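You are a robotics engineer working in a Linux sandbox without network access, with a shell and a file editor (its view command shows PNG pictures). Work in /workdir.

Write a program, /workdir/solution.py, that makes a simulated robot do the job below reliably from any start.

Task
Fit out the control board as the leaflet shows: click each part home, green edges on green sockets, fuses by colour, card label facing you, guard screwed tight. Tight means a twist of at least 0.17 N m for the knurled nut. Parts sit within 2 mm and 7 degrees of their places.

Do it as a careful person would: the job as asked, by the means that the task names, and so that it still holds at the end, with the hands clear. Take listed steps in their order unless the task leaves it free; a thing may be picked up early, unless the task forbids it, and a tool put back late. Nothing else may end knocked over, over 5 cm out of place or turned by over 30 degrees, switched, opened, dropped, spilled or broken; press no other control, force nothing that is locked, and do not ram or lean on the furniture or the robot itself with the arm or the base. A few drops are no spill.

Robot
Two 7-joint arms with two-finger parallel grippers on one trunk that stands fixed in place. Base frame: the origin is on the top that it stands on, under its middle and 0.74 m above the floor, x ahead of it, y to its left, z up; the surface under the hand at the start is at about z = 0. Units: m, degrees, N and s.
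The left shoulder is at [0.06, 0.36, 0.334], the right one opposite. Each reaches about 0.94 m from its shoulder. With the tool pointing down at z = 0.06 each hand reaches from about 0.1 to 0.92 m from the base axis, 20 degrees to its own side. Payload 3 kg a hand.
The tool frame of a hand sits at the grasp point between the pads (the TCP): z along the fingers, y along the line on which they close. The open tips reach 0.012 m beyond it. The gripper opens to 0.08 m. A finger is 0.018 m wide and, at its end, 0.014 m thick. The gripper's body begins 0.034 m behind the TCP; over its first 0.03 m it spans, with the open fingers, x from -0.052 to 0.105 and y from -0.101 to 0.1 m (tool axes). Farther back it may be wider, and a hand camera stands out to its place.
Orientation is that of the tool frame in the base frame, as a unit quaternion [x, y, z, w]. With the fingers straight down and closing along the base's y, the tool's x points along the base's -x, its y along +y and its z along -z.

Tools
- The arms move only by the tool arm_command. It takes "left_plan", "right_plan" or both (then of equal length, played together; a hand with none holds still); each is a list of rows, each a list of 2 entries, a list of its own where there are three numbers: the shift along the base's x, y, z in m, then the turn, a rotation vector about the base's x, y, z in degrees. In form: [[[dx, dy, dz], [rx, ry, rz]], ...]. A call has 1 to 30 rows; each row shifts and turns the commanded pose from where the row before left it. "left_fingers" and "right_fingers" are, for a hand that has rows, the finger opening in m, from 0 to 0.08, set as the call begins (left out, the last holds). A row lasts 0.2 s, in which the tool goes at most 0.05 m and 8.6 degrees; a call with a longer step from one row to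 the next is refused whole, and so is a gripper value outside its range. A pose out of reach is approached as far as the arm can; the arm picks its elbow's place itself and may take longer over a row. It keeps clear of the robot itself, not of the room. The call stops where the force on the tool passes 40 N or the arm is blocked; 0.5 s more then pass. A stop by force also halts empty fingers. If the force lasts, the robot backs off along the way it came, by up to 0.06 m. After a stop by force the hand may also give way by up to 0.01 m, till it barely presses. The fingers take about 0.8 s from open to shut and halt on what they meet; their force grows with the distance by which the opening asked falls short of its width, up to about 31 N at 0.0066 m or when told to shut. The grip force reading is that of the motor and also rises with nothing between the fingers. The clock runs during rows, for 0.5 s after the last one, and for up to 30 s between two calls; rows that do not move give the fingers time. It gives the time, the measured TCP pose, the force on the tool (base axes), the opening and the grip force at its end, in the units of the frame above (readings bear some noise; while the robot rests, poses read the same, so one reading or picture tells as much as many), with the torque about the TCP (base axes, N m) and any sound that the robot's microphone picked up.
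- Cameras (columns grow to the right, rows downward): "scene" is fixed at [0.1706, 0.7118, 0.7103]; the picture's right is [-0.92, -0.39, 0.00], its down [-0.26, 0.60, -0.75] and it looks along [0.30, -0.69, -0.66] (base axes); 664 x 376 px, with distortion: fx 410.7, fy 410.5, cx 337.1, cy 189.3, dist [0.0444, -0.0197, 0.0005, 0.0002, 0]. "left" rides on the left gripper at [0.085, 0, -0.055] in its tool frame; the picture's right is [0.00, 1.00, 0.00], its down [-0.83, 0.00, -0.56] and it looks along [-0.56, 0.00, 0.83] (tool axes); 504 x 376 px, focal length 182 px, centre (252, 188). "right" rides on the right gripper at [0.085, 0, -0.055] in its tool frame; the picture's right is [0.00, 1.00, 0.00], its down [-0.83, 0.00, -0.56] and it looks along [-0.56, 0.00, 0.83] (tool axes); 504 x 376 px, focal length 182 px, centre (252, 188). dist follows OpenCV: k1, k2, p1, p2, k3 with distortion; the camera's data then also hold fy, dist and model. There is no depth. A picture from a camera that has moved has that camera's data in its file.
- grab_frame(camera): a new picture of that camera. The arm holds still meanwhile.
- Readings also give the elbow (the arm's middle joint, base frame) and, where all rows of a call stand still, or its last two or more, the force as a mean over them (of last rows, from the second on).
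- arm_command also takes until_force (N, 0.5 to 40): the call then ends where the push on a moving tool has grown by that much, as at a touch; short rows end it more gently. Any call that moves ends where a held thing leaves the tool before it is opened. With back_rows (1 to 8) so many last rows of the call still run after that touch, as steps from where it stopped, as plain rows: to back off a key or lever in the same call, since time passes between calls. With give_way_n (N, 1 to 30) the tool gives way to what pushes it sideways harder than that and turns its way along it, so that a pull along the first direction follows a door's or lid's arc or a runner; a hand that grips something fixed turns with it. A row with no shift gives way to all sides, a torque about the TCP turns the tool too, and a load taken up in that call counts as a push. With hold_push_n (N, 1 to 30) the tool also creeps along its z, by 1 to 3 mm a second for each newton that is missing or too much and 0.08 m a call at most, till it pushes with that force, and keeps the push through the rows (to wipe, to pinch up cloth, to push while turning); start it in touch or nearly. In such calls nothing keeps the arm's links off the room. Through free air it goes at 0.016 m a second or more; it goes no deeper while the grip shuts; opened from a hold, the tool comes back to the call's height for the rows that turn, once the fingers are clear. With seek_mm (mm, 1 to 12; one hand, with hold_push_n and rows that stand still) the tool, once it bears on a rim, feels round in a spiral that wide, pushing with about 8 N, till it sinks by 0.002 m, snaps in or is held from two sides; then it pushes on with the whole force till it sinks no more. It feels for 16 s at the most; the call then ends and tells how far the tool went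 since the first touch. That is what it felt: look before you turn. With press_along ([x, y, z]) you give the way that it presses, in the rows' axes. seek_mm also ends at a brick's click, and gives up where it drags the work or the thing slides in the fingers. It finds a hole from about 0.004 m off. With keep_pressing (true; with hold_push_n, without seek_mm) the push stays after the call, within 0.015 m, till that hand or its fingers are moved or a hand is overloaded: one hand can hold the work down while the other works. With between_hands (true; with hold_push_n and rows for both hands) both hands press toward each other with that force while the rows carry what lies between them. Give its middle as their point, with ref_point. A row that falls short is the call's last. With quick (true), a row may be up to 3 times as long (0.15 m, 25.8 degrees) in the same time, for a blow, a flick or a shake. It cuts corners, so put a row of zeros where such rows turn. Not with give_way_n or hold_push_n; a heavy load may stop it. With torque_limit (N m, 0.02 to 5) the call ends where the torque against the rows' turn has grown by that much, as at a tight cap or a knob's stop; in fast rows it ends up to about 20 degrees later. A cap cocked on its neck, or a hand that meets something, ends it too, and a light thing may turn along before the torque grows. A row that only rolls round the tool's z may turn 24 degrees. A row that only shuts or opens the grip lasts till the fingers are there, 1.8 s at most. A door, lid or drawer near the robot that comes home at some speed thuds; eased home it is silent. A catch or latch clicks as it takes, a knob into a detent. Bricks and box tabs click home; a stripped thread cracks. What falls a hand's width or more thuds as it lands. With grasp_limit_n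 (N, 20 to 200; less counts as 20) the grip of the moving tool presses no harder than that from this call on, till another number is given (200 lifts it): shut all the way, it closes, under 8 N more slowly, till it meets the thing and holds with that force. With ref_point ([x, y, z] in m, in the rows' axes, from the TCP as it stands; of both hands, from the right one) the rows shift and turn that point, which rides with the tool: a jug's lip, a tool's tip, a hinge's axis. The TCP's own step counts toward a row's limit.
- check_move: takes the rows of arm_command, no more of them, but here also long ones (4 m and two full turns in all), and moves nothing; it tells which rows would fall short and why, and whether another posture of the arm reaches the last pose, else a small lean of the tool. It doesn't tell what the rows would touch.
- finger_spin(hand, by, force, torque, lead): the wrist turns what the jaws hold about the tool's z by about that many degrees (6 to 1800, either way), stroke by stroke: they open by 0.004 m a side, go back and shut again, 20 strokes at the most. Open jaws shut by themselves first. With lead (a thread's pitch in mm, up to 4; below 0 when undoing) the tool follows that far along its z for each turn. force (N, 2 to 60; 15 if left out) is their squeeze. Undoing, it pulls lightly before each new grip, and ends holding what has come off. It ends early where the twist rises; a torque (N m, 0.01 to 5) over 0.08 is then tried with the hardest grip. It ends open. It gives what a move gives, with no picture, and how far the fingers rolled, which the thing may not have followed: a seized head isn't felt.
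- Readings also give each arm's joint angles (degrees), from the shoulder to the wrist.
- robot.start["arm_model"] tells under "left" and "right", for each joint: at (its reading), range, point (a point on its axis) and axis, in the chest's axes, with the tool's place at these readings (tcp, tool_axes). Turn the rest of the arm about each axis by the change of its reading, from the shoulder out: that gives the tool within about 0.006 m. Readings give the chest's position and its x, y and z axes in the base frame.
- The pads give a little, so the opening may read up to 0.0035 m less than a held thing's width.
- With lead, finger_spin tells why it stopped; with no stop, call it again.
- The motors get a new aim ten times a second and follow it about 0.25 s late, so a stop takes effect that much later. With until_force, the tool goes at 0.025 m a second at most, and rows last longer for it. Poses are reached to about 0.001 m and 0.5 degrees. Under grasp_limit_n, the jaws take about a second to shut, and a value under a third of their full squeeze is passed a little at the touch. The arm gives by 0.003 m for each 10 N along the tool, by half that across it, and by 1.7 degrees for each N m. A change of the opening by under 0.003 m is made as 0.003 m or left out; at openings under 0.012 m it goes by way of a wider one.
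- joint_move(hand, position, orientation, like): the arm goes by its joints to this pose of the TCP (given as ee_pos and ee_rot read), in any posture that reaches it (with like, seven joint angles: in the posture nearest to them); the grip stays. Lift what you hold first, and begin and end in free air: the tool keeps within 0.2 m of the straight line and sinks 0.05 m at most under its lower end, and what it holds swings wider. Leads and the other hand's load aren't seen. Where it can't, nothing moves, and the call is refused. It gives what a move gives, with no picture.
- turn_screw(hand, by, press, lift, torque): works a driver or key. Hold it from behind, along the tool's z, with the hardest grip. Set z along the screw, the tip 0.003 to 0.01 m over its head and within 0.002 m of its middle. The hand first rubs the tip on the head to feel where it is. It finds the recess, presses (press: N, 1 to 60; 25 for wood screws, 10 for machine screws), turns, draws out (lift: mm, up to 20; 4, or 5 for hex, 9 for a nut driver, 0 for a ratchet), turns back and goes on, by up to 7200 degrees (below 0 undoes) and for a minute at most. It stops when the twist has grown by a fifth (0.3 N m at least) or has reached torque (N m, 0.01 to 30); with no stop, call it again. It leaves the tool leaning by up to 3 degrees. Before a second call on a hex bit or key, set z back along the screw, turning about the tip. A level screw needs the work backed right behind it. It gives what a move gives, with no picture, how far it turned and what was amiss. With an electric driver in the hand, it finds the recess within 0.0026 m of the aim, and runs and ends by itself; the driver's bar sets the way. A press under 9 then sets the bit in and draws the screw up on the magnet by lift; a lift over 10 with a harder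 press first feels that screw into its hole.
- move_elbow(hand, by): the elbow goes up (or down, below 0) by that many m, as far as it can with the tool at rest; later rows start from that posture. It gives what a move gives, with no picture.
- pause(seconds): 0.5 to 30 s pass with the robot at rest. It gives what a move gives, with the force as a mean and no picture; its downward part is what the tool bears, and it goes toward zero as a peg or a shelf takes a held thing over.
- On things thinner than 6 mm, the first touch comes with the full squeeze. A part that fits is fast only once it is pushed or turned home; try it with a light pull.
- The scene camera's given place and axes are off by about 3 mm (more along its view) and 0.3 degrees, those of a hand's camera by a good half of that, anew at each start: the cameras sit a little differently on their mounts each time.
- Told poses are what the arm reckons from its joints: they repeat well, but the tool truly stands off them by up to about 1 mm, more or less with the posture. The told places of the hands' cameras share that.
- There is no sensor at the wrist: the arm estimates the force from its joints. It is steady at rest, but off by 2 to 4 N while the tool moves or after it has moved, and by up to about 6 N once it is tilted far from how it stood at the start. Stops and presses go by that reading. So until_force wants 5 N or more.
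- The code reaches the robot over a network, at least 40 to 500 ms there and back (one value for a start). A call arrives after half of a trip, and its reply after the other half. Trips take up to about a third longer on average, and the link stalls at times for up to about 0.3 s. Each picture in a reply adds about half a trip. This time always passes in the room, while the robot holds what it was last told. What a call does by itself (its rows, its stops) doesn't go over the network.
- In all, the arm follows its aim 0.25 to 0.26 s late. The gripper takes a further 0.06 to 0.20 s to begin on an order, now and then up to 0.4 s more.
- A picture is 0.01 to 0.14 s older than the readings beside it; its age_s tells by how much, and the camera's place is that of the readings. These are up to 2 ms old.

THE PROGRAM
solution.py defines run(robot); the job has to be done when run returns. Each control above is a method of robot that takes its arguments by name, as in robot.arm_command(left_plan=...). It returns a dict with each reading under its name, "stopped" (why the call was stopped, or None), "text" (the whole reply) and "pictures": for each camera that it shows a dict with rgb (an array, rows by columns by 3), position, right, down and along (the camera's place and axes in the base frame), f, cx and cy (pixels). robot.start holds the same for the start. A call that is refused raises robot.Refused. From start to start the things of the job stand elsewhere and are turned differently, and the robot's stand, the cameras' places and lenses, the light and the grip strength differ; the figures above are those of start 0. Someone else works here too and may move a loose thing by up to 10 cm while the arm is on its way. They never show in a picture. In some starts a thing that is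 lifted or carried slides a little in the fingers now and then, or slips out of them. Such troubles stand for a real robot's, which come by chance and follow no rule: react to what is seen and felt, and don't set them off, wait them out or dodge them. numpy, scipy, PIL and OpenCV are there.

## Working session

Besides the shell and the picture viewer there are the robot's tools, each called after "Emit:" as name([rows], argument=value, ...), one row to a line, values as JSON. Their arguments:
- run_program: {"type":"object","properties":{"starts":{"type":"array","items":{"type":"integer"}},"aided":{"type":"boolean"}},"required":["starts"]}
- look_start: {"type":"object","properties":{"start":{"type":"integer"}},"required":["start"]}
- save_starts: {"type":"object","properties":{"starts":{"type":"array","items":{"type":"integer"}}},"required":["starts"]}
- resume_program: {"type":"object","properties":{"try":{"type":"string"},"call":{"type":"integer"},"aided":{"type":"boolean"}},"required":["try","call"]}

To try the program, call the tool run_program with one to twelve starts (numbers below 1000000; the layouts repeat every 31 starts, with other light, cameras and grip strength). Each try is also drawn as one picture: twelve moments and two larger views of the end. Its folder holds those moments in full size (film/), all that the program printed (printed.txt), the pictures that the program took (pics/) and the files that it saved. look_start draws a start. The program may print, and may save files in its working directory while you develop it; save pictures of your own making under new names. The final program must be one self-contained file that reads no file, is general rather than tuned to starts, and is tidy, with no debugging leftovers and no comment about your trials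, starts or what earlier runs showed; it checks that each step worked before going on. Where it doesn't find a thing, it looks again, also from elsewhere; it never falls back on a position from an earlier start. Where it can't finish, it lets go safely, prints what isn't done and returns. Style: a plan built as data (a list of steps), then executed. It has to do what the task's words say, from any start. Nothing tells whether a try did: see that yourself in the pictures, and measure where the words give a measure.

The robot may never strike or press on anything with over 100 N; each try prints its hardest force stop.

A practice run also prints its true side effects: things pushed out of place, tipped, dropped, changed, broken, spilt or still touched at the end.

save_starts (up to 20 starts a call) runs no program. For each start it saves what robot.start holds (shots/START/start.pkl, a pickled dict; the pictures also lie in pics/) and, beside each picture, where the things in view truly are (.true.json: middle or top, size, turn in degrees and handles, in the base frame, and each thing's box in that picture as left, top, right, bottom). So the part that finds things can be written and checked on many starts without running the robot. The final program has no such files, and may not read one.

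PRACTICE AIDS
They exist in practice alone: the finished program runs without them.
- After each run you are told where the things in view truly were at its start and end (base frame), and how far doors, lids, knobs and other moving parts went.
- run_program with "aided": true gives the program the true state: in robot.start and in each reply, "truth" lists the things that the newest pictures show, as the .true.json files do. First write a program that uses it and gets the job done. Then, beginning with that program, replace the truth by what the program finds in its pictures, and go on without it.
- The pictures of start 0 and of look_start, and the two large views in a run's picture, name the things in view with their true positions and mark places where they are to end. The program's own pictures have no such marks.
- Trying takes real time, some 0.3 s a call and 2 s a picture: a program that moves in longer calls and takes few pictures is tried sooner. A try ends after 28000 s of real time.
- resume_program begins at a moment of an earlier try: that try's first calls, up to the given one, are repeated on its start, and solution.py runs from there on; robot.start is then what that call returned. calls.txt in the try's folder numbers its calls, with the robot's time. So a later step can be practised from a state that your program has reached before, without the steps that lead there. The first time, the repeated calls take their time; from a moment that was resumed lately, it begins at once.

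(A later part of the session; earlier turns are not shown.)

```bash
cd /workdir; cat src/d_models.py
```

```text
# ---------------------------------------------------------------- the things (millimetres, z up from the table)

def socket(material, x, y, outer, inner, top, sides=None):
    inside, outside = rectangle(x, y, *inner), rectangle(x, y, *outer)
    body = tube(sides or material, outside, inside, 14.2, top - 0.2) + box('slot', x, y, *inner, 14.2, 15.2)
    return body + tube(material, outside, inside, top - 0.2, top)


def socket_pair(x, y, apart):
    return joined(*[socket(colour, x, y + side * apart / 2, (23.5, 5.5), (20.2, 2.2), 22.2)
                    for colour, side in (('green', 1), ('black', -1))])


DRIVER_YS = [-56.7, -28.35, 0.0, 28.35, 56.7]
FRONT_X, MODULE_Y, BLUE_Y, YELLOW_Y, CARD_Y, POST_Y = -58.9, -8.1, 72.6, 38.3, -62.8, 85.5
BOARD_MESH = joined(
    box('white', -29, 0, 135.4, 210.8, 0, 2.8), box('red', -28.5, 0, 120.6, 197.2, 12.6, 14.2),
    box('black', -29.6, -29.2, 13.8, 13.8, 14.2, 15.6), box('white', -30.7, -47.3, 4, 10, 14.2, 17.7),
    *[socket_pair(0, y, 12.8) + rod('steel', 23.9, y, 7.2, 14.2, 19.4) for y in DRIVER_YS],
    socket_pair(FRONT_X, MODULE_Y, 23.1),
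    socket('blue', FRONT_X, BLUE_Y, (9.8, 24.2), (2.8, 16.7), 23),
    socket('yellow', FRONT_X, YELLOW_Y, (9.8, 24.2), (2.8, 16.7), 23),
    socket('white', FRONT_X, CARD_Y, (8.2, 30.5), (4.5, 27.5), 27.6, sides='mirror'),
    *[rod('mirror', 0, y, 10.2, 14.2, 45.8, 6) + rod('brass', 0, y, 10.2, 45.8, 46, 6) + rod('steel', 0, y, 5, 46, 62)
      + box('white', -29, y / POST_Y * 116.5, 23, 22.2, 0, 2.8) for y in (-POST_Y, POST_Y)])
BOARD_BLOCKS = [
    block(-29, 0, 136, 256, 0, 3), block(-28.5, 0, 121, 198, 0, 16), block(0, 0, 24, 132, 0, 22.2),
    block(23.9, 0, 8, 122, 0, 19.4), block(FRONT_X, MODULE_Y, 24, 29, 0, 22.2), block(FRONT_X, 55.5, 10, 59, 0, 23),
    block(FRONT_X, CARD_Y, 8.2, 30.5, 0, 27.6), *[block(0, y, 0, 0, 0, 62, 5) for y in (-POST_Y, POST_Y)]]

RACK_FLOOR = 4.8
RACK_SLOTS = [(-50, 17, 12.5), (0, 17, 12.5), (50, 26, 18)]          # x, length, top
RACK_MESH = joined(box('white', 0, 0, 150, 32, 0, RACK_FLOOR), *[
    tube('white', rectangle(x, 0, long + 6, 10), rectangle(x, 0, long, 3), RACK_FLOOR, top, 'slot')
    for x, long, top in RACK_SLOTS])
RACK_BLOCKS = [block(0, 0, 150, 32, 0, RACK_FLOOR)] + [block(x, 0, long + 6, 10, 0, top) for x, long, top in RACK_SLOTS]

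LEAFLET_FACE = at(-96.5, 0, 0, Ry(30))          # its z runs up the sheet, which leans away
LEAFLET_MESH = box('white', 1, 0, 2, 420, 0, 306).placed(LEAFLET_FACE) + box('white', 76, 0, 41, 420, 0, 265)
LEAFLET_BLOCKS = placed([block(22, 0, 56, 440, 0, 312)], LEAFLET_FACE) + [block(76, 0, 60, 440, 0, 270)]
LEAFLET_PICTURES = [(136, 224, 100, 55), (0, 220, 82, 42), (-155, 217, 88, 45), (139, 130, 110, 55), (19, 130, 95, 52),
                    (-135, 125, 66, 32), (136, 34, 66, 32), (0, 48, 98, 50), (-135, 43, 98, 55)]

STAND_MESH = joined(
    rod('black', 0, 0, 98, 0, 70, 12), box('black', -28, 0, 186, 48, 70, 104), rod('black', 0, 0, 50, 104, 500),
    *[rod('white', 50, y, 170, 0, 420, 12) + box('white', -20, y, 150, 190, 0, 20) for y in (-360, 360)])
MAST_BLOCKS = [block(0, 0, 0, 0, 0, 70, 52), block(-28, 0, 190, 52, 70, 106), block(0, 0, 0, 0, 0, 1000, 28)]
BASE_BLOCKS = [b for y in (-360, 360) for b in (block(20, y, 80, 0, 0, 140, 72), block(-20, y, 150, 190, 0, 20),
                                                block(60, y, 0, 0, 140, 400, 70))]


def pin_rows(apart):
    """The green and the black pin row of a plug-in part."""
    return joined(*[
        joined(box(colour, x, 0, 2.54, 20.4, 6, 8.5), box(colour, x, 0, 2.54, 20.4, 10.1, 12),
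               *[box('pin', x, (i - 3.5) * 2.54, 0.9, 0.9, 0, 6) for i in range(8)])
        for colour, x in (('green', -apart / 2), ('black', apart / 2))])


def fuse_mesh(colour):
    return joined(box(colour, 0, 0, 18.2, 4, 6.4, 17), box(colour, 0, 0, 19, 5, 17, 19.5),
                  *[box('steel', x, 0, 5.3, 0.8, 0, 6.4) for x in (-4.7, 4.7)])


DRIVER_MESH = joined(
    pin_rows(12.7), box('white', 0, 0, 15.2, 20.4, 8.5, 10.1), box('blue', 0, 0, 9.2, 12.5, 10.1, 13),
    *[box('blue', 0, i * 2.82, 9.2, 1.25, 13, 23.9) for i in range(-2, 3)])
MODULE_MESH = joined(pin_rows(22.9), box('navy', 0, 0, 26, 32, 8.5, 10.1), box('steel', 0, -3, 16, 16, 10.1, 12.8))
CARD_MESH = box('black', 0, 0, 24, 2.1, 0, 32) + box('label', 0, -1.1, 21, 0.1, 8.5, 30.5)
NUT_MESH = tube('brass', circle(0, 0, 24.6, 16), circle(0, 0, 6.4, 16), 0, 14, 'slot')
GUARD_MESH = joined(
    *[box('teal', 0, y, 155, 4.5, 0, 10) for y in (-16.75, 16.75)],
    *[box('teal', x, 0, 3.7, 29, 0, 10) for x in (-75.65, -42.5, -14.2, 14.2, 42.5, 75.65)],
    *[tube('teal', circle(x, 0, 22.6), circle(x, 0, 7.5), 0, 10) for x in (-POST_Y, POST_Y)])


def pads_mesh(opening):
    return joined(*[box('pad', 0, side * (opening / 2 / MM + 7), 18, 14, -7, 11) for side in (-1, 1)])


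def knuckles_mesh(opening):
    """The rest of what a hand's camera sees of that hand, in the tool frame."""
    return joined(box('white', 0, 0, 42, 200, -90, -34),
                  *[box('white', 0, side * (opening / 2 / MM + 16), 20, 21, -36, -7) for side in (-1, 1)])


def hand_blocks(opening):
    """The fingers, body, camera, camera mount and flange, in the tool frame."""
    gap = opening / 2 / MM
    fingers = [block(0, side * (gap + out), 18, thick, z0, z1) for side in (-1, 1)
               for out, thick, z0, z1 in ((7, 14, -7, 12), (12, 16, -20, -7), (17, 20, -36, -20))]
    return fingers + [block(0, 0, 64, 206, -106, -33), block(74, 0, 84, 50, -90, -37), block(-40, 0, 28, 44, -90, -40),
                      block(0, 0, 96, 96, -160, -104)]


@dataclass(eq=False)
class Grasp:
    """The tool's pose in a part's frame, and the part's width between the jaws."""
    pose: Pose
    width: float
    cost: float = 0.0


def grasp(tcp, along, camera, width, cost=0.0):
    """A grasp with the fingers pointing along one axis and the camera standing out toward another."""
    return Grasp(at(*tcp, np.array([camera, np.cross(along, camera), along]).T), width * MM, cost)


def grasps_from_above(z, width, yaws=(0, 180), tilts=(0,), pivot=0):
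    """Grasps with the TCP at the height z, closing along the part's y, leaning about a point that far below it."""
    return [Grasp(at(0, 0, z - pivot, Rz(yaw) @ Ry(tilt) @ DOWN).backed(pivot * MM), width * MM, abs(tilt))
            for yaw in yaws for tilt in tilts]


def grasps_from_beside(axis, reach, z, width, lean=0):
    """Grasps of a part's lower end from either side, which leave its top to the other hand."""
    c, s = np.cos(np.radians(lean)), np.sin(np.radians(lean))
    return [grasp(out * reach + z * Z, s * Z - c * out, -c * Z - s * out, width) for out in (axis, -axis)]


def grasps_from_below(axis, z, width):
    return [grasp(z * Z, Z, side * np.cross(axis, Z), width, 20) for side in (1, -1)]


@dataclass(eq=False)
class Kind:
    """A kind of thing. A part's frame has z up from its lower end as it sits on the board."""
    name: str
    mesh: Mesh
    rests: list                                     # (way it can lie, degrees after which it looks the same again)
    fitting: list = field(default_factory=list)     # grasps in which it can be put in its place
    passing: list = field(default_factory=list)     # grasps from which the other hand can take it in one of those
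    yaws: tuple = (0,)                              # the turns with which it fits its place
    blocks: list = None

    def __post_init__(self):
        self.corners = np.unique(self.mesh.quads.reshape(-1, 3), axis=0)
        self.middle = (self.corners.min(0) + self.corners.max(0)) / 2
        self.blocks = self.blocks or [Block(Pose(self.middle), np.ptp(self.corners, axis=0) / 2)]

    def lying(self, R, spot, level=0.0):
        """Its pose when it rests at that level, turned by R, with its middle over the spot."""
        x, y = np.asarray(spot[:2]) - (R @ self.middle)[:2]
        return Pose((x, y, level - (self.corners @ R[2]).min()), R)


ROUND = tuple(range(0, 360, 15))

DRIVER = Kind(
    'stepper driver', DRIVER_MESH,
    [(R, 360) for R in (Ry(105) @ Rz(180), Ry(105), UPRIGHT, Rx(180), Rx(105), Rx(-105))],
    grasps_from_above(26.5, 12.5),
    grasps_from_beside(X, 7.2, 3.4, 20.4) + grasps_from_beside(Y, 6, 1.8, 15.2, 5) + grasps_from_below(Y, 0.4, 20.4))
BLUE_FUSE, YELLOW_FUSE = (Kind(
    colour + ' fuse', fuse_mesh(colour), [(Rx(87), 360), (UPRIGHT, 180), (Ry(88), 360)],
    grasps_from_above(25, 4.6), grasps_from_beside(Y, 10.4, 1.6, 17.5, 5) + grasps_from_beside(X, 7, 2, 4.6),
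    (0, 180))
    for colour in ('blue', 'yellow'))
MODULE = Kind(
    'wireless module', MODULE_MESH, [(R, 360) for R in (UPRIGHT, Rx(180), Ry(88), Ry(-88))],
    grasps_from_above(17.7, 31.6), grasps_from_below(X, 0, 25.6))
CARD = Kind(
    'memory card', CARD_MESH, [(Rx(90), 180), (Rx(-90), 360)],
    grasps_from_above(31.2, 2.1, tilts=(0, -15, 15, -30), pivot=4), grasps_from_beside(Y, 12, 7, 24, 3))
GUARD = Kind('guard', GUARD_MESH, [(UPRIGHT, 180)], grasps_from_above(14.5, 37.6), yaws=(0, 180))
NUT = Kind('knurled nut', NUT_MESH, [(UPRIGHT, 1), (Ry(90), 180)], grasps_from_above(14.5, 24.6, ROUND), yaws=ROUND,
           blocks=[block(0, 0, 0, 0, 0, 14, 12.4)])
SMALL_KINDS = [DRIVER, BLUE_FUSE, YELLOW_FUSE, MODULE, NUT]
BOARD = Kind('board', BOARD_MESH, [(UPRIGHT, 360)], blocks=BOARD_BLOCKS)
RACK = Kind('rack', RACK_MESH, [(UPRIGHT, 180)], blocks=RACK_BLOCKS)
LEAFLET = Kind('leaflet', LEAFLET_MESH, [(UPRIGHT, 360)], blocks=LEAFLET_BLOCKS)


@dataclass(eq=False)
class Thing:
    kind: Kind
    pose: Pose
    share: float = 1.0          # of the edges round it that its model explains
    amount: float = 0.0

    @property
    def mesh(self):
        return self.kind.mesh.placed(self.pose)

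    @property
    def blocks(self):
        return placed(self.kind.blocks, self.pose)

    @property
    def middle(self):
        return self.pose @ self.kind.middle

    @property
    def merit(self):
        """The evidence for it, marked down unless it lies in its usual way."""
        return self.amount * (1.0 if self.pose.R[2] @ self.kind.rests[0][0][2] > 0.9 else 0.85)
```

```bash
cd /workdir; cat src/g_arms.py; cat dev.py
```

```text
# ---------------------------------------------------------------- the arms' reach

SIDES = {'left': 1, 'right': -1}
OTHER = {'left': 'right', 'right': 'left'}
SENSES = {'left': np.array([-1, 1, -1, 1, -1, 1, -1.0]), 'right': np.ones(7)}
LIMITS = np.array([[-164, 164], [-99, 99], [-164, 164], [6, 174], [-164, 164], [-33, 179], [-209, 119.0]])
UPPER_ARM, FOREARM, WRIST = np.array([[0.0825, 0, 0.316], [-0.0825, 0, 0.384], [-0.088, 0, 0.207]])


def shoulder(hand):
    return np.array([0.06, 0.36 * SIDES[hand], 0.334])


def rest_pose(hand):
    return Pose((0.24, 0.71 * SIDES[hand], 0.33), Rz(60 * SIDES[hand]) @ DOWN)


def postures(hand, pose):
    """The joint angles with which the arm reaches the pose, for every degree of the last joint."""
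    q7 = np.arange(*LIMITS[6]) * SENSES[hand][6]
    R6 = pose.R @ Rz(-q7)
    reach = pose.p - R6 @ WRIST - shoulder(hand)
    a, b = norm(UPPER_ARM), norm(FOREARM)
    bend = ((reach ** 2).sum(1) - a * a - b * b) / (2 * a * b)
    q4 = np.degrees(np.arccos(bend.clip(-1, 1)) + np.arcsin(UPPER_ARM[0] / a) - np.arcsin(FOREARM[0] / b))
    in4, in6 = FOREARM + Ry(-q4) @ UPPER_ARM, np.einsum('nji,nj->ni', R6, reach)
    sine = -in6[:, 1] / in4[:, 0]
    real = (abs(bend) < 1) & (abs(sine) < 1)
    q4, q7, R6, in4, in6, roll = q4[real], q7[real], R6[real], in4[real], in6[real], np.degrees(np.arcsin(sine[real]))
    found = []
    for q5 in (roll, np.copysign(180, roll) - roll):
        q6 = np.degrees(np.arctan2(in4[:, 0] * np.cos(np.radians(q5)), in4[:, 2]) - np.arctan2(in6[:, 0], in6[:, 2]))
        q6 = (q6 + 107) % 360 - 107
        R3 = R6 @ Ry(-q6) @ Rz(-q5) @ Ry(-q4)
        for s in (1, -1):
            q1, q3 = np.degrees(np.arctan2(s * R3[:, [1, 2], [2, 1]], s * R3[:, [0, 2], [2, 0]] * [1, -1])).T
            found.append(np.stack([q1, s * np.degrees(np.arccos(R3[:, 2, 2].clip(-1, 1))), q3, q4, q5, q6, q7], 1))
    found = np.vstack(found) * SENSES[hand]
    return found[((found > LIMITS[:, 0]) & (found < LIMITS[:, 1])).all(1)]


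def strain(q):
    """How far postures are from an easy one, with the elbow up and every joint well inside its range."""
    spare = np.minimum(q - LIMITS[:, 0], LIMITS[:, 1] - q)
    cramped = np.maximum([15, 15, 15, 12, 30, 55, 25] - spare, 0) ** 2 @ [1, 1, 1, 2, 0.3, 0.15, 0.4]
    return cramped + q ** 2 @ [0.002, 0.002, 0.01, 0, 0.006, 0, 0]


def easiest(hand, pose, near=None):
    """The posture that the arm will take at the pose, coming from near; None if the pose is out of reach."""
    found = postures(hand, pose)
    if not len(found):
        return None
    return found[np.argmin(strain(found) + (0 if near is None else 0.3 * ((found - near) ** 2).sum(1)))]


def arm_balls(hand, q):
    """Balls round the wrist and the forearm."""
    q = q * SENSES[hand]
    R3 = Rz(q[0]) @ Ry(q[1]) @ Rz(q[2])
    elbow = shoulder(hand) + R3 @ UPPER_ARM
    wrist = elbow + R3 @ Ry(q[3]) @ FOREARM
    flange = wrist + R3 @ Ry(q[3]) @ Rz(q[4]) @ Ry(q[5]) @ (WRIST * [1, 0, 0])
    return np.c_[np.vstack([flange, np.linspace(wrist, elbow, 6)]), np.full(7, 0.068)]


@functools.lru_cache(maxsize=None)
def hand_balls(millimetres):
    """The hand at that opening, with a margin that is slight round the fingers."""
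    return balls_in(hand_blocks(millimetres * MM)) * [1, 1, 1, 1.2]


def attitude(R):
    """The tool's turn about the vertical, and its lean from straight down as a rotation vector."""
    axis = np.cross(-Z, R[:, 2])
    lean = unit(axis) * np.degrees(np.arctan2(norm(axis), -R[2, 2]))
    level = turn_by(-lean) @ R
    return np.degrees(np.arctan2(-level[1, 0], -level[0, 0])), lean


def line(start, goal, step=0.04, turn_step=8.0):
    """The poses after start on the straight way to goal, no more than a row apart."""
    shift, turn = goal.p - start.p, turn_between(start.R, goal.R)
    count = int(np.ceil(max(norm(shift) / step, norm(turn) / turn_step, 1e-6)))
    return [Pose(start.p + s * shift, turn_by(s * turn) @ start.R) for s in np.arange(1, count + 1) / count]


def arch(hand, start, goal, level, bulge, long_way):
    """The poses from start up to a level, round the shoulder and down to goal, the tool turning either way round."""
    ends = []
    for pose in (start, goal):
        x, y, _ = pose.p - shoulder(hand)
        yaw, lean = attitude(pose.R)
        ends.append([np.arctan2(y, x), np.hypot(x, y), max(pose.p[2], level), yaw, *lean])
    change = np.subtract(ends[1], ends[0])
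    change[3] = (change[3] + 180) % 360 - 180
    change[3] -= long_way * np.copysign(360, change[3])
    for count in itertools.count(1):
        shares = np.linspace(0, 1, count + 1)
        values = ends[0] + shares[:, None] * change
        radii = values[:, 1] + bulge * np.sin(np.pi * shares)
        points = np.c_[shoulder(hand)[:2] + np.c_[np.cos(values[:, 0]), np.sin(values[:, 0])] * radii[:, None], values[:, 2]]
        if np.linalg.norm(np.diff(points, axis=0), axis=1).max() < 0.045 and np.hypot(change[3], norm(change[4:])) < 7.6 * count:
            break
    top = [Pose(p, turn_by(v[4:]) @ Rz(v[3]) @ DOWN) for p, v in zip(points, values)]
    return line(start, top[0]) + top[1:] + line(top[-1], goal, 0.03)


def routes(hand, q, start, goal, balls, blocks):
    """The ways from start to goal on which the hand, its load and the forearm stay clear, the likeliest first."""
    ends = clearances(carried(balls, [start, goal]), blocks)
    found = []
    for level, bulge, long_way in itertools.product((0.0, 0.13, 0.22, 0.32, 0.4), (0, 0.1, -0.08), (0, 1)):
        path = arch(hand, start, goal, level, bulge, long_way)
        off = np.array([[norm(pose.p - end.p) + 0.002 * norm(turn_between(pose.R, end.R)) for end in (start, goal)]
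                        for pose in path])
        needed = np.minimum((ends + 0.15 * off).min(1) - 0.002, 0.022)
        if (clearances(carried(balls, path), blocks) < needed).any():
            continue
        chain = [q]
        for pose in path:
            chain.append(easiest(hand, pose, chain[-1]))
            if chain[-1] is None:
                break
        else:
            chain = np.array(chain)
            tight = np.maximum(-clearances(np.array([arm_balls(hand, q) for q in chain[1:]]), blocks).min(), 0)
            jump = np.maximum(abs(np.diff(chain, axis=0)).max() - 30, 0)
            cost = 3 * len(path) + 0.3 * strain(chain[1:]).max() + strain(chain[-1]) + 10 * jump + 2e4 * tight
            if tight < 0.015:
                found.append((cost, path))
    return [path for _, path in sorted(found, key=lambda item: item[0])]


# ---------------------------------------------------------------- driving the arms

class Setback(Exception):
    """A step did not go as planned."""


class Lost(Setback):
    """A part is not where it was taken to be."""


def rows_through(start, poses):
    return [[(b.p - a.p).tolist(), turn_between(a.R, b.R).tolist()] for a, b in zip([start] + poses, poses)]


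STILL = [[0.0, 0.0, 0.0], [0.0, 0.0, 0.0]]


class Arm:
    """One arm with its hand camera. load is what it holds, with its pose in the tool frame."""

    def __init__(self, robot, readings, hand):
        self.robot, self.readings, self.hand = robot, readings, hand
        self.load = self.grasp = self.restful = None
        self.mount, self.white = np.zeros(3), np.full(3, 128.0)

    def read(self, name):
        return np.array(self.readings[f'{self.hand}_{name}'], float)

    @property
    def pose(self):
        return Pose(self.read('ee_pos'), Rotation.from_quat(self.read('ee_rot')).as_matrix())

    @property
    def opening(self):
        return float(self.read('opening'))

    @property
    def held(self):
        """The load as it now stands in the base frame."""
        return Thing(self.load.kind, self.pose @ self.load.pose)

    @property
    def heard_click(self):
        return any(line.startswith('heard') and ('snap' in line or 'click' in line) for line in self.readings['text'].split('\n'))

    def is_at(self, pose, within=0.004):
        return norm(self.pose.p - pose.p) < within and norm(turn_between(self.pose.R, pose.R)) < 2.5

    def balls(self, opening=None):
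        balls = hand_balls(round(max(self.opening, opening or 0) / MM))
        return np.vstack([balls, balls_in(self.load.blocks)]) if self.load else balls

    def blocks(self):
        """The hand, its load and the forearm as an obstacle."""
        hand = hand_blocks(self.opening) + (self.load.blocks if self.load else [])
        return placed(hand, self.pose) + [Block(Pose(ball[:3]), np.array([0, 0, 0.05]), 0.055)
                                          for ball in arm_balls(self.hand, self.read('joint angles'))]

    def play(self, rows, fingers=None, **options):
        """Plays the rows and tells why they were stopped, if they were. Raises Lost if the load is gone."""
        if fingers is not None:
            options[self.hand + '_fingers'] = float(np.clip(fingers, 0, 0.08))
        for first in range(0, len(rows), 30):
            self.readings.update(self.robot.arm_command(**{self.hand + '_plan': rows[first:first + 30]}, **options))
            if self.readings['stopped']:
                break
        if self.load and self.opening < min(0.4 * self.grasp.width, self.grasp.width - MM):
            name, self.load = self.load.kind.name, None
            raise Lost(f'the {name} slipped out of the {self.hand} hand')
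        return self.readings['stopped']

    def can_follow(self, path):
        keys = path[::-1][::int(np.ceil(len(path) / 30))][::-1]
        try:
            reply = self.robot.check_move(**{self.hand + '_plan': rows_through(self.pose, keys)})
        except self.robot.Refused:
            return False
        return f'{self.hand} hand would fall short' not in reply

    def follow(self, path, fingers=None, **options):
        return self.play(rows_through(self.pose, path), fingers, **options)

    def move_to(self, goal, step=0.02, **options):
        return self.follow(line(self.pose, goal, step), **options)

    def shift(self, vector, step=0.01, **options):
        """Shifts the commanded pose, which under load lies beyond the measured one."""
        return self.move_to(self.pose.shifted(vector), step, **options)

    def feel_to(self, goal, force=6):
        """Moves slowly toward the goal and tells whether it met something."""
        return bool(self.move_to(goal, 0.0025, until_force=force))

    def set_fingers(self, opening):
        self.play([STILL], opening)

    def hold(self, load, grasp, restful):
        """Notes what the hand now holds, and an attitude in which that can be put down."""
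        self.load, self.grasp, self.restful = load, grasp, restful

    def release(self, by):
        self.load = None
        self.set_fingers(max(self.grasp.width + by, 0.014))

    def swing_to(self, pose, posture):
        """Goes by the joints, and tells whether it could."""
        quaternion = Rotation.from_matrix(pose.R).as_quat().tolist()
        like = {} if posture is None else {'like': posture.tolist()}
        try:
            self.readings.update(self.robot.joint_move(hand=self.hand, position=pose.p.tolist(), orientation=quaternion, **like))
        except self.robot.Refused:
            return False
        return True

    def picture(self):
        return self.robot.grab_frame(camera=self.hand)['pictures'][self.hand]

    def look(self):
        return hand_view(self.picture(), self.opening, self.mount, self.white)
import pickle,glob,time,sys,json
sys.path.insert(0,"/workdir")
for _f in sorted(glob.glob('/workdir/src/[a-z]_*.py')): exec(compile(open(_f).read(),_f,'exec'))
np.set_printoptions(precision=3,suppress=True,linewidth=170)
def pk(f): return pickle.load(open(f,'rb'))
_M={}
def calib(s,c):
    if (s,c) not in _M:
        P=[pk(f'/workdir/sv/{s}/x_s{k}{c}.pkl') for k in range(4)]; _M[s,c]=mount_shift(P),table_colour(P)
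    return _M[s,c]
def hand_of(d): return min(('left','right'),key=lambda h:norm(np.array(d['reads'][h+'_ee_pos'])-d['position']))
def vw(f,s=2):
    d=pk(f); h=hand_of(d); return hand_view(d,d['reads'][h+'_opening'],*calib(s,h[0]))
def truth(s):
    o=[]
    for n in('s1r','s2r','s0r','s3r','s1l','s2l','s0l','s3l'):
        for t in pk(f'/workdir/sv/{s}/x_{n}.pkl')['truth']:
            if not any(t['centre']==u['centre'] for u in o): o.append(t)
    return o
def u8(x): return np.clip(x*140,0,255).astype(np.uint8)[:,:,::-1].copy()
def side(view,mesh,zoom=4,margin=8,win=None):
    w=win or view.window(mesh,margin)
    if (w[1]-w[0]).min()<3: return [np.zeros((10,10,3),np.uint8)]*3
    L=view.render(mesh,w,zoom); col=expected_colours(mesh)
    a=cv2.resize(view.crop(w),None,fx=zoom,fy=zoom,interpolation=cv2.INTER_CUBIC); b=col[L]
    e=(L//6!=np.roll(L//6,1,0))|(L//6!=np.roll(L//6,1,1)); o=a.copy(); o[e]=o[e]*0.3+np.array([1.4,0,1.4])
    return [u8(x) for x in (a,o,b)]
def sheet(ims,cols,name='/workdir/tmp/m.png'):
    H=max(i.shape[0] for i in ims); W=max(i.shape[1] for i in ims); rows=(len(ims)+cols-1)//cols
    out=np.zeros((H*rows,W*cols,3),np.uint8)
    for k,i in enumerate(ims): out[k//cols*H:k//cols*H+i.shape[0],k%cols*W:k%cols*W+i.shape[1]]=i
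    cv2.imwrite(name,out); print(out.shape)
def zoomat(v,p,r,size=380,mesh=None):
    p=np.array(p,float); c=v.project(p); k=v.f*r/((p-v.p)@v.R[2]); A=np.array([[2*k/size,0,c[0]-k-.5+k/size],[0,2*k/size,c[1]-k-.5+k/size]])
    im=cv2.warpAffine(v.image,A,(size,size),flags=cv2.INTER_CUBIC|cv2.WARP_INVERSE_MAP)
    if mesh is not None:
        z=size/2/k; w=View(im,v.p,v.R,v.f*z,(v.centre-c+k)*z); L=w.render(mesh,w.whole)//6
        e=(L!=np.roll(L,1,0))|(L!=np.roll(L,1,1)); im[e]=im[e]*0.3+np.array([1.4,0,1.4])
    return u8(im)
def yaw_of(R): return np.degrees(np.arctan2(R[1,0],R[0,0]))
def survey_views(s):
    import os
    V=[vw(f'/workdir/sv/{s}/x_s{k}{c}.pkl',s) for k in range(4) for c in 'lr']; f=f'/workdir/tmp/leaf{s}.pkl'
    if not os.path.exists(f): L=find_leaflet(V); pickle.dump((L.p,L.R),open(f,'wb'))
    L=Pose(*pk(f))
    for v in V: v.seen,v.clear=contrast(v,STAND_MESH+LEAFLET_MESH.placed(L))
    return V,L
```

```bash
cd /workdir; cat src/h_planning.py; cat src/f_table.py
```

```text
# ---------------------------------------------------------------- choosing how to handle a part

HOVER = 0.06            # how far the hand stands back from a part to look at it
LIFT = 0.017            # the straight lift that frees a part from its slot
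SPARE = 0.012           # how much wider than a part the jaws open
AWKWARD = 700           # the effort above which a part had better be moved to another spot first
NEVER = float('inf')


@dataclass(eq=False)
class Way:
    """How a loose part gets into a hand that can put it in its place, or first to a handier spot."""
    cost: float
    thing: Thing
    hand: str
    grasp: Grasp
    meeting: Pose = None        # the part's pose when it is passed on
    second: Grasp = None        # how the other hand then takes it
    aside: Pose = None          # the part's pose when it is put down again


def cheapest(ways, count):
    return sorted((way for way in ways if way.cost < NEVER), key=lambda way: way.cost)[:count]


def approach(tool):
    """The poses at which a hand looks at a part, takes it and lifts it free."""
    return [tool.backed(HOVER), tool.backed(HOVER / 2), tool, tool.raised(LIFT), tool.backed(HOVER).raised(LIFT)]


def rough_grasps(thing):
    """Grasps with level jaws, from every side, good enough to move the thing to another spot."""
    corners, R = thing.pose @ thing.kind.corners, thing.pose.R
    level = R[:, np.argmin(abs(R[2]))]
    turns = [Rz(yaw + np.degrees(np.arctan2(level[1], level[0]))) for yaw in ROUND]
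    widths = np.array([np.ptp(corners @ turn[:, 1]) for turn in turns])
    for turn, width in zip(turns, widths):
        if width < 1.3 * widths.min() + 2 * MM:
            across = corners @ turn[:, 1]
            middle = thing.middle + turn[:, 1] * (across.min() + width / 2 - thing.middle @ turn[:, 1])
            for tilt in (0, 15, -15, -30):
                tool = Pose(middle, turn @ Ry(tilt) @ DOWN).backed(7 * MM)
                tool = tool.raised(max(0, corners[:, 2].min() - carried(hand_balls(30), [tool])[0, :, 2].min() + 4 * MM))
                yield Grasp(thing.pose.inverse() @ tool, width, 2 * abs(tilt) + 15 * (width - widths.min()) / MM)


@functools.lru_cache(maxsize=None)
def can_pass(first, second):
    """Whether one hand can come up and take a part in the second grasp while the other holds it in the first."""
    coming = carried(hand_balls(round((second.width + SPARE) / MM)), [second.pose.backed(d) for d in (0, 0.01, 0.03)])
    return clearances(coming, placed(hand_blocks(first.width + SPARE / 2), first.pose)).min() > -0.003


@functools.lru_cache(maxsize=None)
def meetings(hand, first, second):
    """The part's poses at which both arms are at ease passing it on, the easiest first."""
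    a, b = first.pose.R[:, 2], second.pose.R[:, 2]
    across = unit(b - a) * SIDES[hand]
    ahead = unit(np.cross(across, 0.01 * second.pose.R[:, 0] - a - b))
    between = Pose(second.pose.p, np.array([ahead, across, np.cross(ahead, across)]).T).inverse()
    rolls = (0, -20, -40) if a @ b > -0.7 else (0, -90, 90, 180)
    found = []
    for x, y, z, yaw, roll in itertools.product((0.28, 0.36, 0.44), np.arange(-0.24, 0.25, 0.08), (0.13, 0.2),
                                                (-30, 0, 30), rolls):
        pose = Pose((x, y, z), Rz(yaw) @ Ry(roll)) @ between
        both = [easiest(hand, pose @ first.pose), easiest(OTHER[hand], pose @ second.pose)]
        if all(q is not None for q in both):
            found.append((sum(map(strain, both)) + 500 * (z - 0.13), pose))
    return sorted(found, key=lambda item: item[0])


class Planner:
    """Chooses hands, grasps and meeting places from what is known of the table."""

    def __init__(self, table):
        self.table = table
        self.barred = []            # (hand, pose) that the arm turned out not to reach
        self.known = {}

    def effort(self, hand, poses, opening, without=None):
        """How awkward it is for the hand to go through the poses; NEVER if it can't."""
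        if any(side == hand and norm(bar.p - pose.p) < 0.02 and norm(turn_between(bar.R, pose.R)) < 10
               for side, bar in self.barred for pose in poses):
            return NEVER
        blocks, balls = self.table.blocks(without), carried(hand_balls(round(opening / MM)), poses)
        gap = clearances(balls, blocks).min()
        if gap < 0 or clearances(balls, TABLE_TOP).min() < -0.5 * MM:
            return NEVER
        chain = [None]
        for pose in poses:
            chain.append(easiest(hand, pose, chain[-1]))
            if chain[-1] is None:
                return NEVER
        arm_gap = clearances(np.array([arm_balls(hand, q) for q in chain[1:]]), blocks + TABLE_TOP).min()
        if arm_gap < -0.01:
            return NEVER
        return strain(np.array(chain[1:])).max() + 1e4 * max(0.012 - gap, 0) + 1e4 * max(0.015 - arm_gap, 0)

    def eased(self, thing, grasp):
        """The grasp, raised by a little if the fingertips need it to clear what the thing lies on."""
        tool = thing.pose @ grasp.pose
        if tool.R[2, 2] > -0.65 or abs(tool.R[2, 1]) > 0.45:
            return None
        rises = [tool.raised(rise) for rise in np.arange(0, 3.1, 0.5) * MM]
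        balls = carried(hand_balls(round((grasp.width + SPARE) / MM)), rises)
        free = np.flatnonzero(clearances(balls, self.table.blocks(thing) + TABLE_TOP) > 0)
        return Grasp(thing.pose.inverse() @ rises[free[0]], grasp.width, grasp.cost + 10 * free[0]) if len(free) else None

    def taking(self, hand, thing, grasp):
        return grasp.cost + self.effort(hand, approach(thing.pose @ grasp.pose), grasp.width + SPARE, thing)

    def seatings(self, hand, grip, width, step):
        """(effort, seat) for each turn with which the part fits its place, when it is at grip in the hand."""
        found = []
        for yaw in step.kind.yaws:
            seat = step.seat @ Pose(R=Rz(yaw))
            home = self.table.board.pose @ seat @ grip.inverse()
            key = (hand, step.name, *np.round(home.R.ravel() * 20))
                self.known[key] = self.effort(hand, [home.raised(step.rim + 0.02), home.raised(0.003)], width + SPARE / 2)
            found.append((self.known[key], seat))
        return sorted(found, key=lambda item: item[0])

    def seating(self, hand, grasp, step):
        """The effort of seating a part; a nut must be reached from most sides to be turned."""
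        efforts = [effort for effort, _ in self.seatings(hand, grasp.pose.inverse(), grasp.width, step)]
        return efforts[len(efforts) * 2 // 3] if step.kind is NUT else efforts[0]

    def meeting(self, hand, first, second):
        """(effort, the part's pose) of the best place to pass it on; over the bare table if that is as easy."""
        key = (hand, first, second)
            best = (NEVER, None)
            for least, pose in meetings(hand, first, second):
                if least > best[0]:
                    break
                over_board = (abs(self.table.board.pose.inverse() @ pose.p - (-0.03, 0, 0))[:2] < (0.11, 0.15)).all()
                effort = 120 * over_board + 500 * (pose.p[2] - 0.13) + sum(
                    self.effort(side, [(pose @ g.pose).backed(HOVER), pose @ g.pose], g.width + SPARE)
                    for side, g in ((hand, first), (OTHER[hand], second)))
                best = min(best, (effort, pose), key=lambda item: item[0])
            self.known[key] = best

    def direct_ways(self, thing, step):
        """The ways in which one hand takes the thing and seats it, or passes it to the other hand for that."""
        kind = thing.kind
        for grasp in kind.fitting + kind.passing:
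            eased = self.eased(thing, grasp)
            for hand in SIDES if eased else ():
                cost = self.taking(hand, thing, eased)
                if cost < NEVER and grasp in kind.fitting:
                    yield Way(cost + self.seating(hand, grasp, step), thing, hand, eased)
                for second in kind.fitting if cost < NEVER and grasp in kind.passing else ():
                    if can_pass(grasp, second) and (onward := self.seating(OTHER[hand], second, step)) < NEVER:
                        effort, pose = self.meeting(hand, grasp, second)
                        yield Way(cost + second.cost + 0.5 * effort + onward, thing, hand, eased, pose, second)

    def free_poses(self, thing, count):
        """Poses on the bare table that differ from the thing's own by a turn about the vertical."""
        return [thing.kind.lying(Rz(yaw) @ thing.pose.R, spot)
                for spot in self.table.free_spots(thing.middle, count) for yaw in range(0, 360, 30)]

    def putting(self, hand, pose, grasp):
        return self.effort(hand, approach((pose @ grasp.pose).raised(0.004)), grasp.width + SPARE)

    def spare_pose(self, arm):
        """Where the arm best puts down a load that it can't seat."""
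        grasp = Grasp(arm.load.pose.inverse(), arm.grasp.width)
        poses = self.free_poses(Thing(arm.load.kind, Pose(arm.pose.p, arm.restful)), 8)
        return min(poses, key=lambda pose: self.putting(arm.hand, pose, grasp) + 300 * norm(pose.p - (0.34, 0, 0)))

    def detours(self, thing, step):
        """The ways in which a hand moves the thing to a spot from which there is a direct way."""
        eased = list(filter(None, (self.eased(thing, grasp) for grasp in rough_grasps(thing))))
        first = [way for hand in SIDES
                 for way in cheapest([Way(self.taking(hand, thing, grasp), thing, hand, grasp) for grasp in eased], 3)]
        moves = [Way(way.cost + self.putting(way.hand, pose, way.grasp), thing, way.hand, way.grasp, aside=pose)
                 for pose in self.free_poses(thing, 8) for way in first]
        onward = {}
        for way in cheapest(moves, 150):
            key = tuple(way.aside.p) if thing.kind is NUT else way.aside
            if key not in onward:
                onward[key] = min((w.cost for w in self.direct_ways(Thing(thing.kind, way.aside), step)), default=NEVER)
            yield replace(way, cost=way.cost + onward[key] + 150)

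    def best_way(self, step):
        """The easiest way to get one of the loose parts of the step's kind to its place, or None."""
        things = [thing for thing in self.table.loose if thing.kind is step.kind]
        ways = cheapest([way for thing in things for way in self.direct_ways(thing, step)], 1)
        if step.kind is not CARD and (not ways or ways[0].cost > AWKWARD):
            for thing in [way.thing for way in ways] or things:
                ways += cheapest(self.detours(thing, step), 1)
        return next(iter(cheapest(ways, 1)), None)

    def bar(self, hand, pose):
        self.barred.append((hand, pose))
        self.known.clear()


# ---------------------------------------------------------------- what is on the table

TABLE_TOP = [block(400, 0, 2000, 4000, -100, 0)]
UNSEEN = [block(400, -1120, 1600, 1000, 0, 280), block(400, 1200, 1600, 1000, 0, 280)]
BEFORE_LOOKING = [block(750, 0, 400, 1400, 0, 265), block(400, 0, 2000, 4000, 0, 120)]


def clutter_blocks(views, plan, unexplained, tile=20):
    """Blocks round the other things on the table, as high as the pictures allow them to be."""
    points = plan.point_at(pixel_grid(plan), 0)
    opinions = [((grown(coloured(view) | (view.seen[..., 0] < -0.55), 1) * 2 - 1) * view.clear).astype(np.float32)
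                for view in views]
    heights = np.zeros(unexplained.shape)
    for z in np.arange(0.01, 0.16, 0.015):
        votes = np.array([sampled(opinion, view.project(points + z * Z)) for view, opinion in zip(views, opinions)])
        heights[unexplained & (votes.min(0) > -0.5) & ((votes > 0.5).sum(0) > 1)] = z
    blocks = []
    for row, column in itertools.product(*[range(0, size, tile) for size in heights.shape]):
        part = np.s_[row:row + tile, column:column + tile]
        solid = points[part][heights[part] > 0] / MM
        if len(solid) > 8:
            middle, span = (solid.min(0) + solid.max(0)) / 2, np.ptp(solid, axis=0) + 4
            blocks.append(block(*middle[:2], *span[:2], 0, heights[part].max() / MM + 12))
    return blocks


class Table:
    """What is known of the things on the table."""

    def __init__(self):
        self.leaflet = self.board = self.rack = None
        self.loose, self.seated, self.clutter = [], [], BEFORE_LOOKING

    def things(self, without=None):
        known = (self.leaflet, self.board, self.rack, *self.seated, *self.loose)
        return [thing for thing in known if thing and thing is not without]

    def blocks(self, without=None):
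        near = [b for thing in self.things(without) for b in thing.blocks]
        return MAST_BLOCKS + BASE_BLOCKS + UNSEEN + self.clutter + near

    def prepare(self, view):
        """Gives the view its contrast against the bare table."""
        view.seen, view.clear = contrast(view, STAND_MESH + self.leaflet.mesh)
        return view

    def support(self, spot):
        """The level on which a part at the spot lies, and the mesh that bears it."""
        if self.rack and (abs(self.rack.pose.inverse() @ spot)[:2] < (0.08, 0.022)).all():
            return RACK_FLOOR * MM, self.rack.mesh
        return 0.0, NOTHING

    def survey(self, views, wanted):
        """Finds the board, the leaflet, the rack and the wanted parts, and takes all else for clutter."""
        self.leaflet = Thing(LEAFLET, find_leaflet(views))
        plan = plan_view([self.prepare(view) for view in views])
        odd = coloured(plan) & plan.clear
        self.board = self.board or believed(find_large(views, plan, BOARD, 8))
        self.loose = []
        if not self.board:
            return
        plan.clear &= ~covered(plan, self.board.mesh, 3)
        if GUARD in wanted and (guard := believed(find_large(views, plan, GUARD, 6))):
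            self.loose.append(guard)
            plan.clear &= ~covered(plan, guard.mesh, 2)
        wide = cv2.morphologyEx((odd & plan.clear).astype(np.uint8), cv2.MORPH_OPEN, np.ones((22, 3), np.uint8))
        plan.clear &= ~grown(wide, 10)
        self.rack = believed(find_large(views, plan, RACK, 6))
        if CARD in wanted and (card := self.find_card(views, plan)):
            self.loose.append(card)
        kinds = [kind for kind in SMALL_KINDS if kind in wanted]
        found = self.recognise(views, kinds, small_spots(plan, odd & plan.clear)) if kinds else []
        for kind in kinds:
            self.loose += [thing for thing in found if thing.kind is kind][:wanted.count(kind)]
        known = covered(plan, joined(*[thing.mesh for thing in self.things() if thing.kind is not LEAFLET]), 8)
        wall = placed([block(640, 0, 1000, 4000, 0, 1000)], Pose(self.leaflet.pose.p))
        self.clutter = clutter_blocks(views, plan, grown(odd & ~known, 4) & ~known) + wall

    def recognise(self, views, kinds, spots):
        """The parts at the spots, the surest first."""
        found = [believed(recognised(near, kinds, spot, *self.support(spot))) for spot in spots
                 if (near := best_views(views, spot, 3))]
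        kept = []
        for thing in sorted(filter(None, found), key=lambda thing: -thing.share):
            if all(norm(thing.middle - other.middle) > 0.01 for other in kept):
                kept.append(thing)
        return kept

    def find_card(self, views, plan):
        """The card, standing in the rack or else lying on the table."""
        if self.rack and (card := believed(card_in_rack(best_views(views, self.rack.middle, 4), self.rack))):
            return card
        striking = (abs(plan.seen[..., 0]) > 0.45) & plan.clear & ~grown(coloured(plan), 4)
        striking &= ~covered(plan, self.rack.mesh if self.rack else NOTHING, 4)
        return next(iter(self.recognise(views, [CARD], small_spots(plan, striking))), None)

    def free_spots(self, origin, count):
        """Places on the bare table with room for a part and the fingers round it, the handiest first."""
        spots = np.array(list(itertools.product(np.arange(0.16, 0.50, 0.02), np.arange(-0.42, 0.43, 0.02), [0.0])))
        spots = spots[clearances(np.c_[spots, np.full(len(spots), 0.042)][:, None], self.blocks()) > 0]
        kept = []
        for spot in sorted(spots, key=lambda spot: norm(spot - (0.34, 0, 0)) + 0.3 * norm(spot - origin)):
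            if len(kept) < count and all(norm(spot - other) > 0.07 for other in kept):
                kept.append(spot)
        return kept


def believed(thing):
    """The thing, if its model explains enough of the edges round it. The board and the rack bear much else."""
    return thing if thing and thing.share > (0.15 if thing.kind in (BOARD, RACK) else 0.35) else None
```

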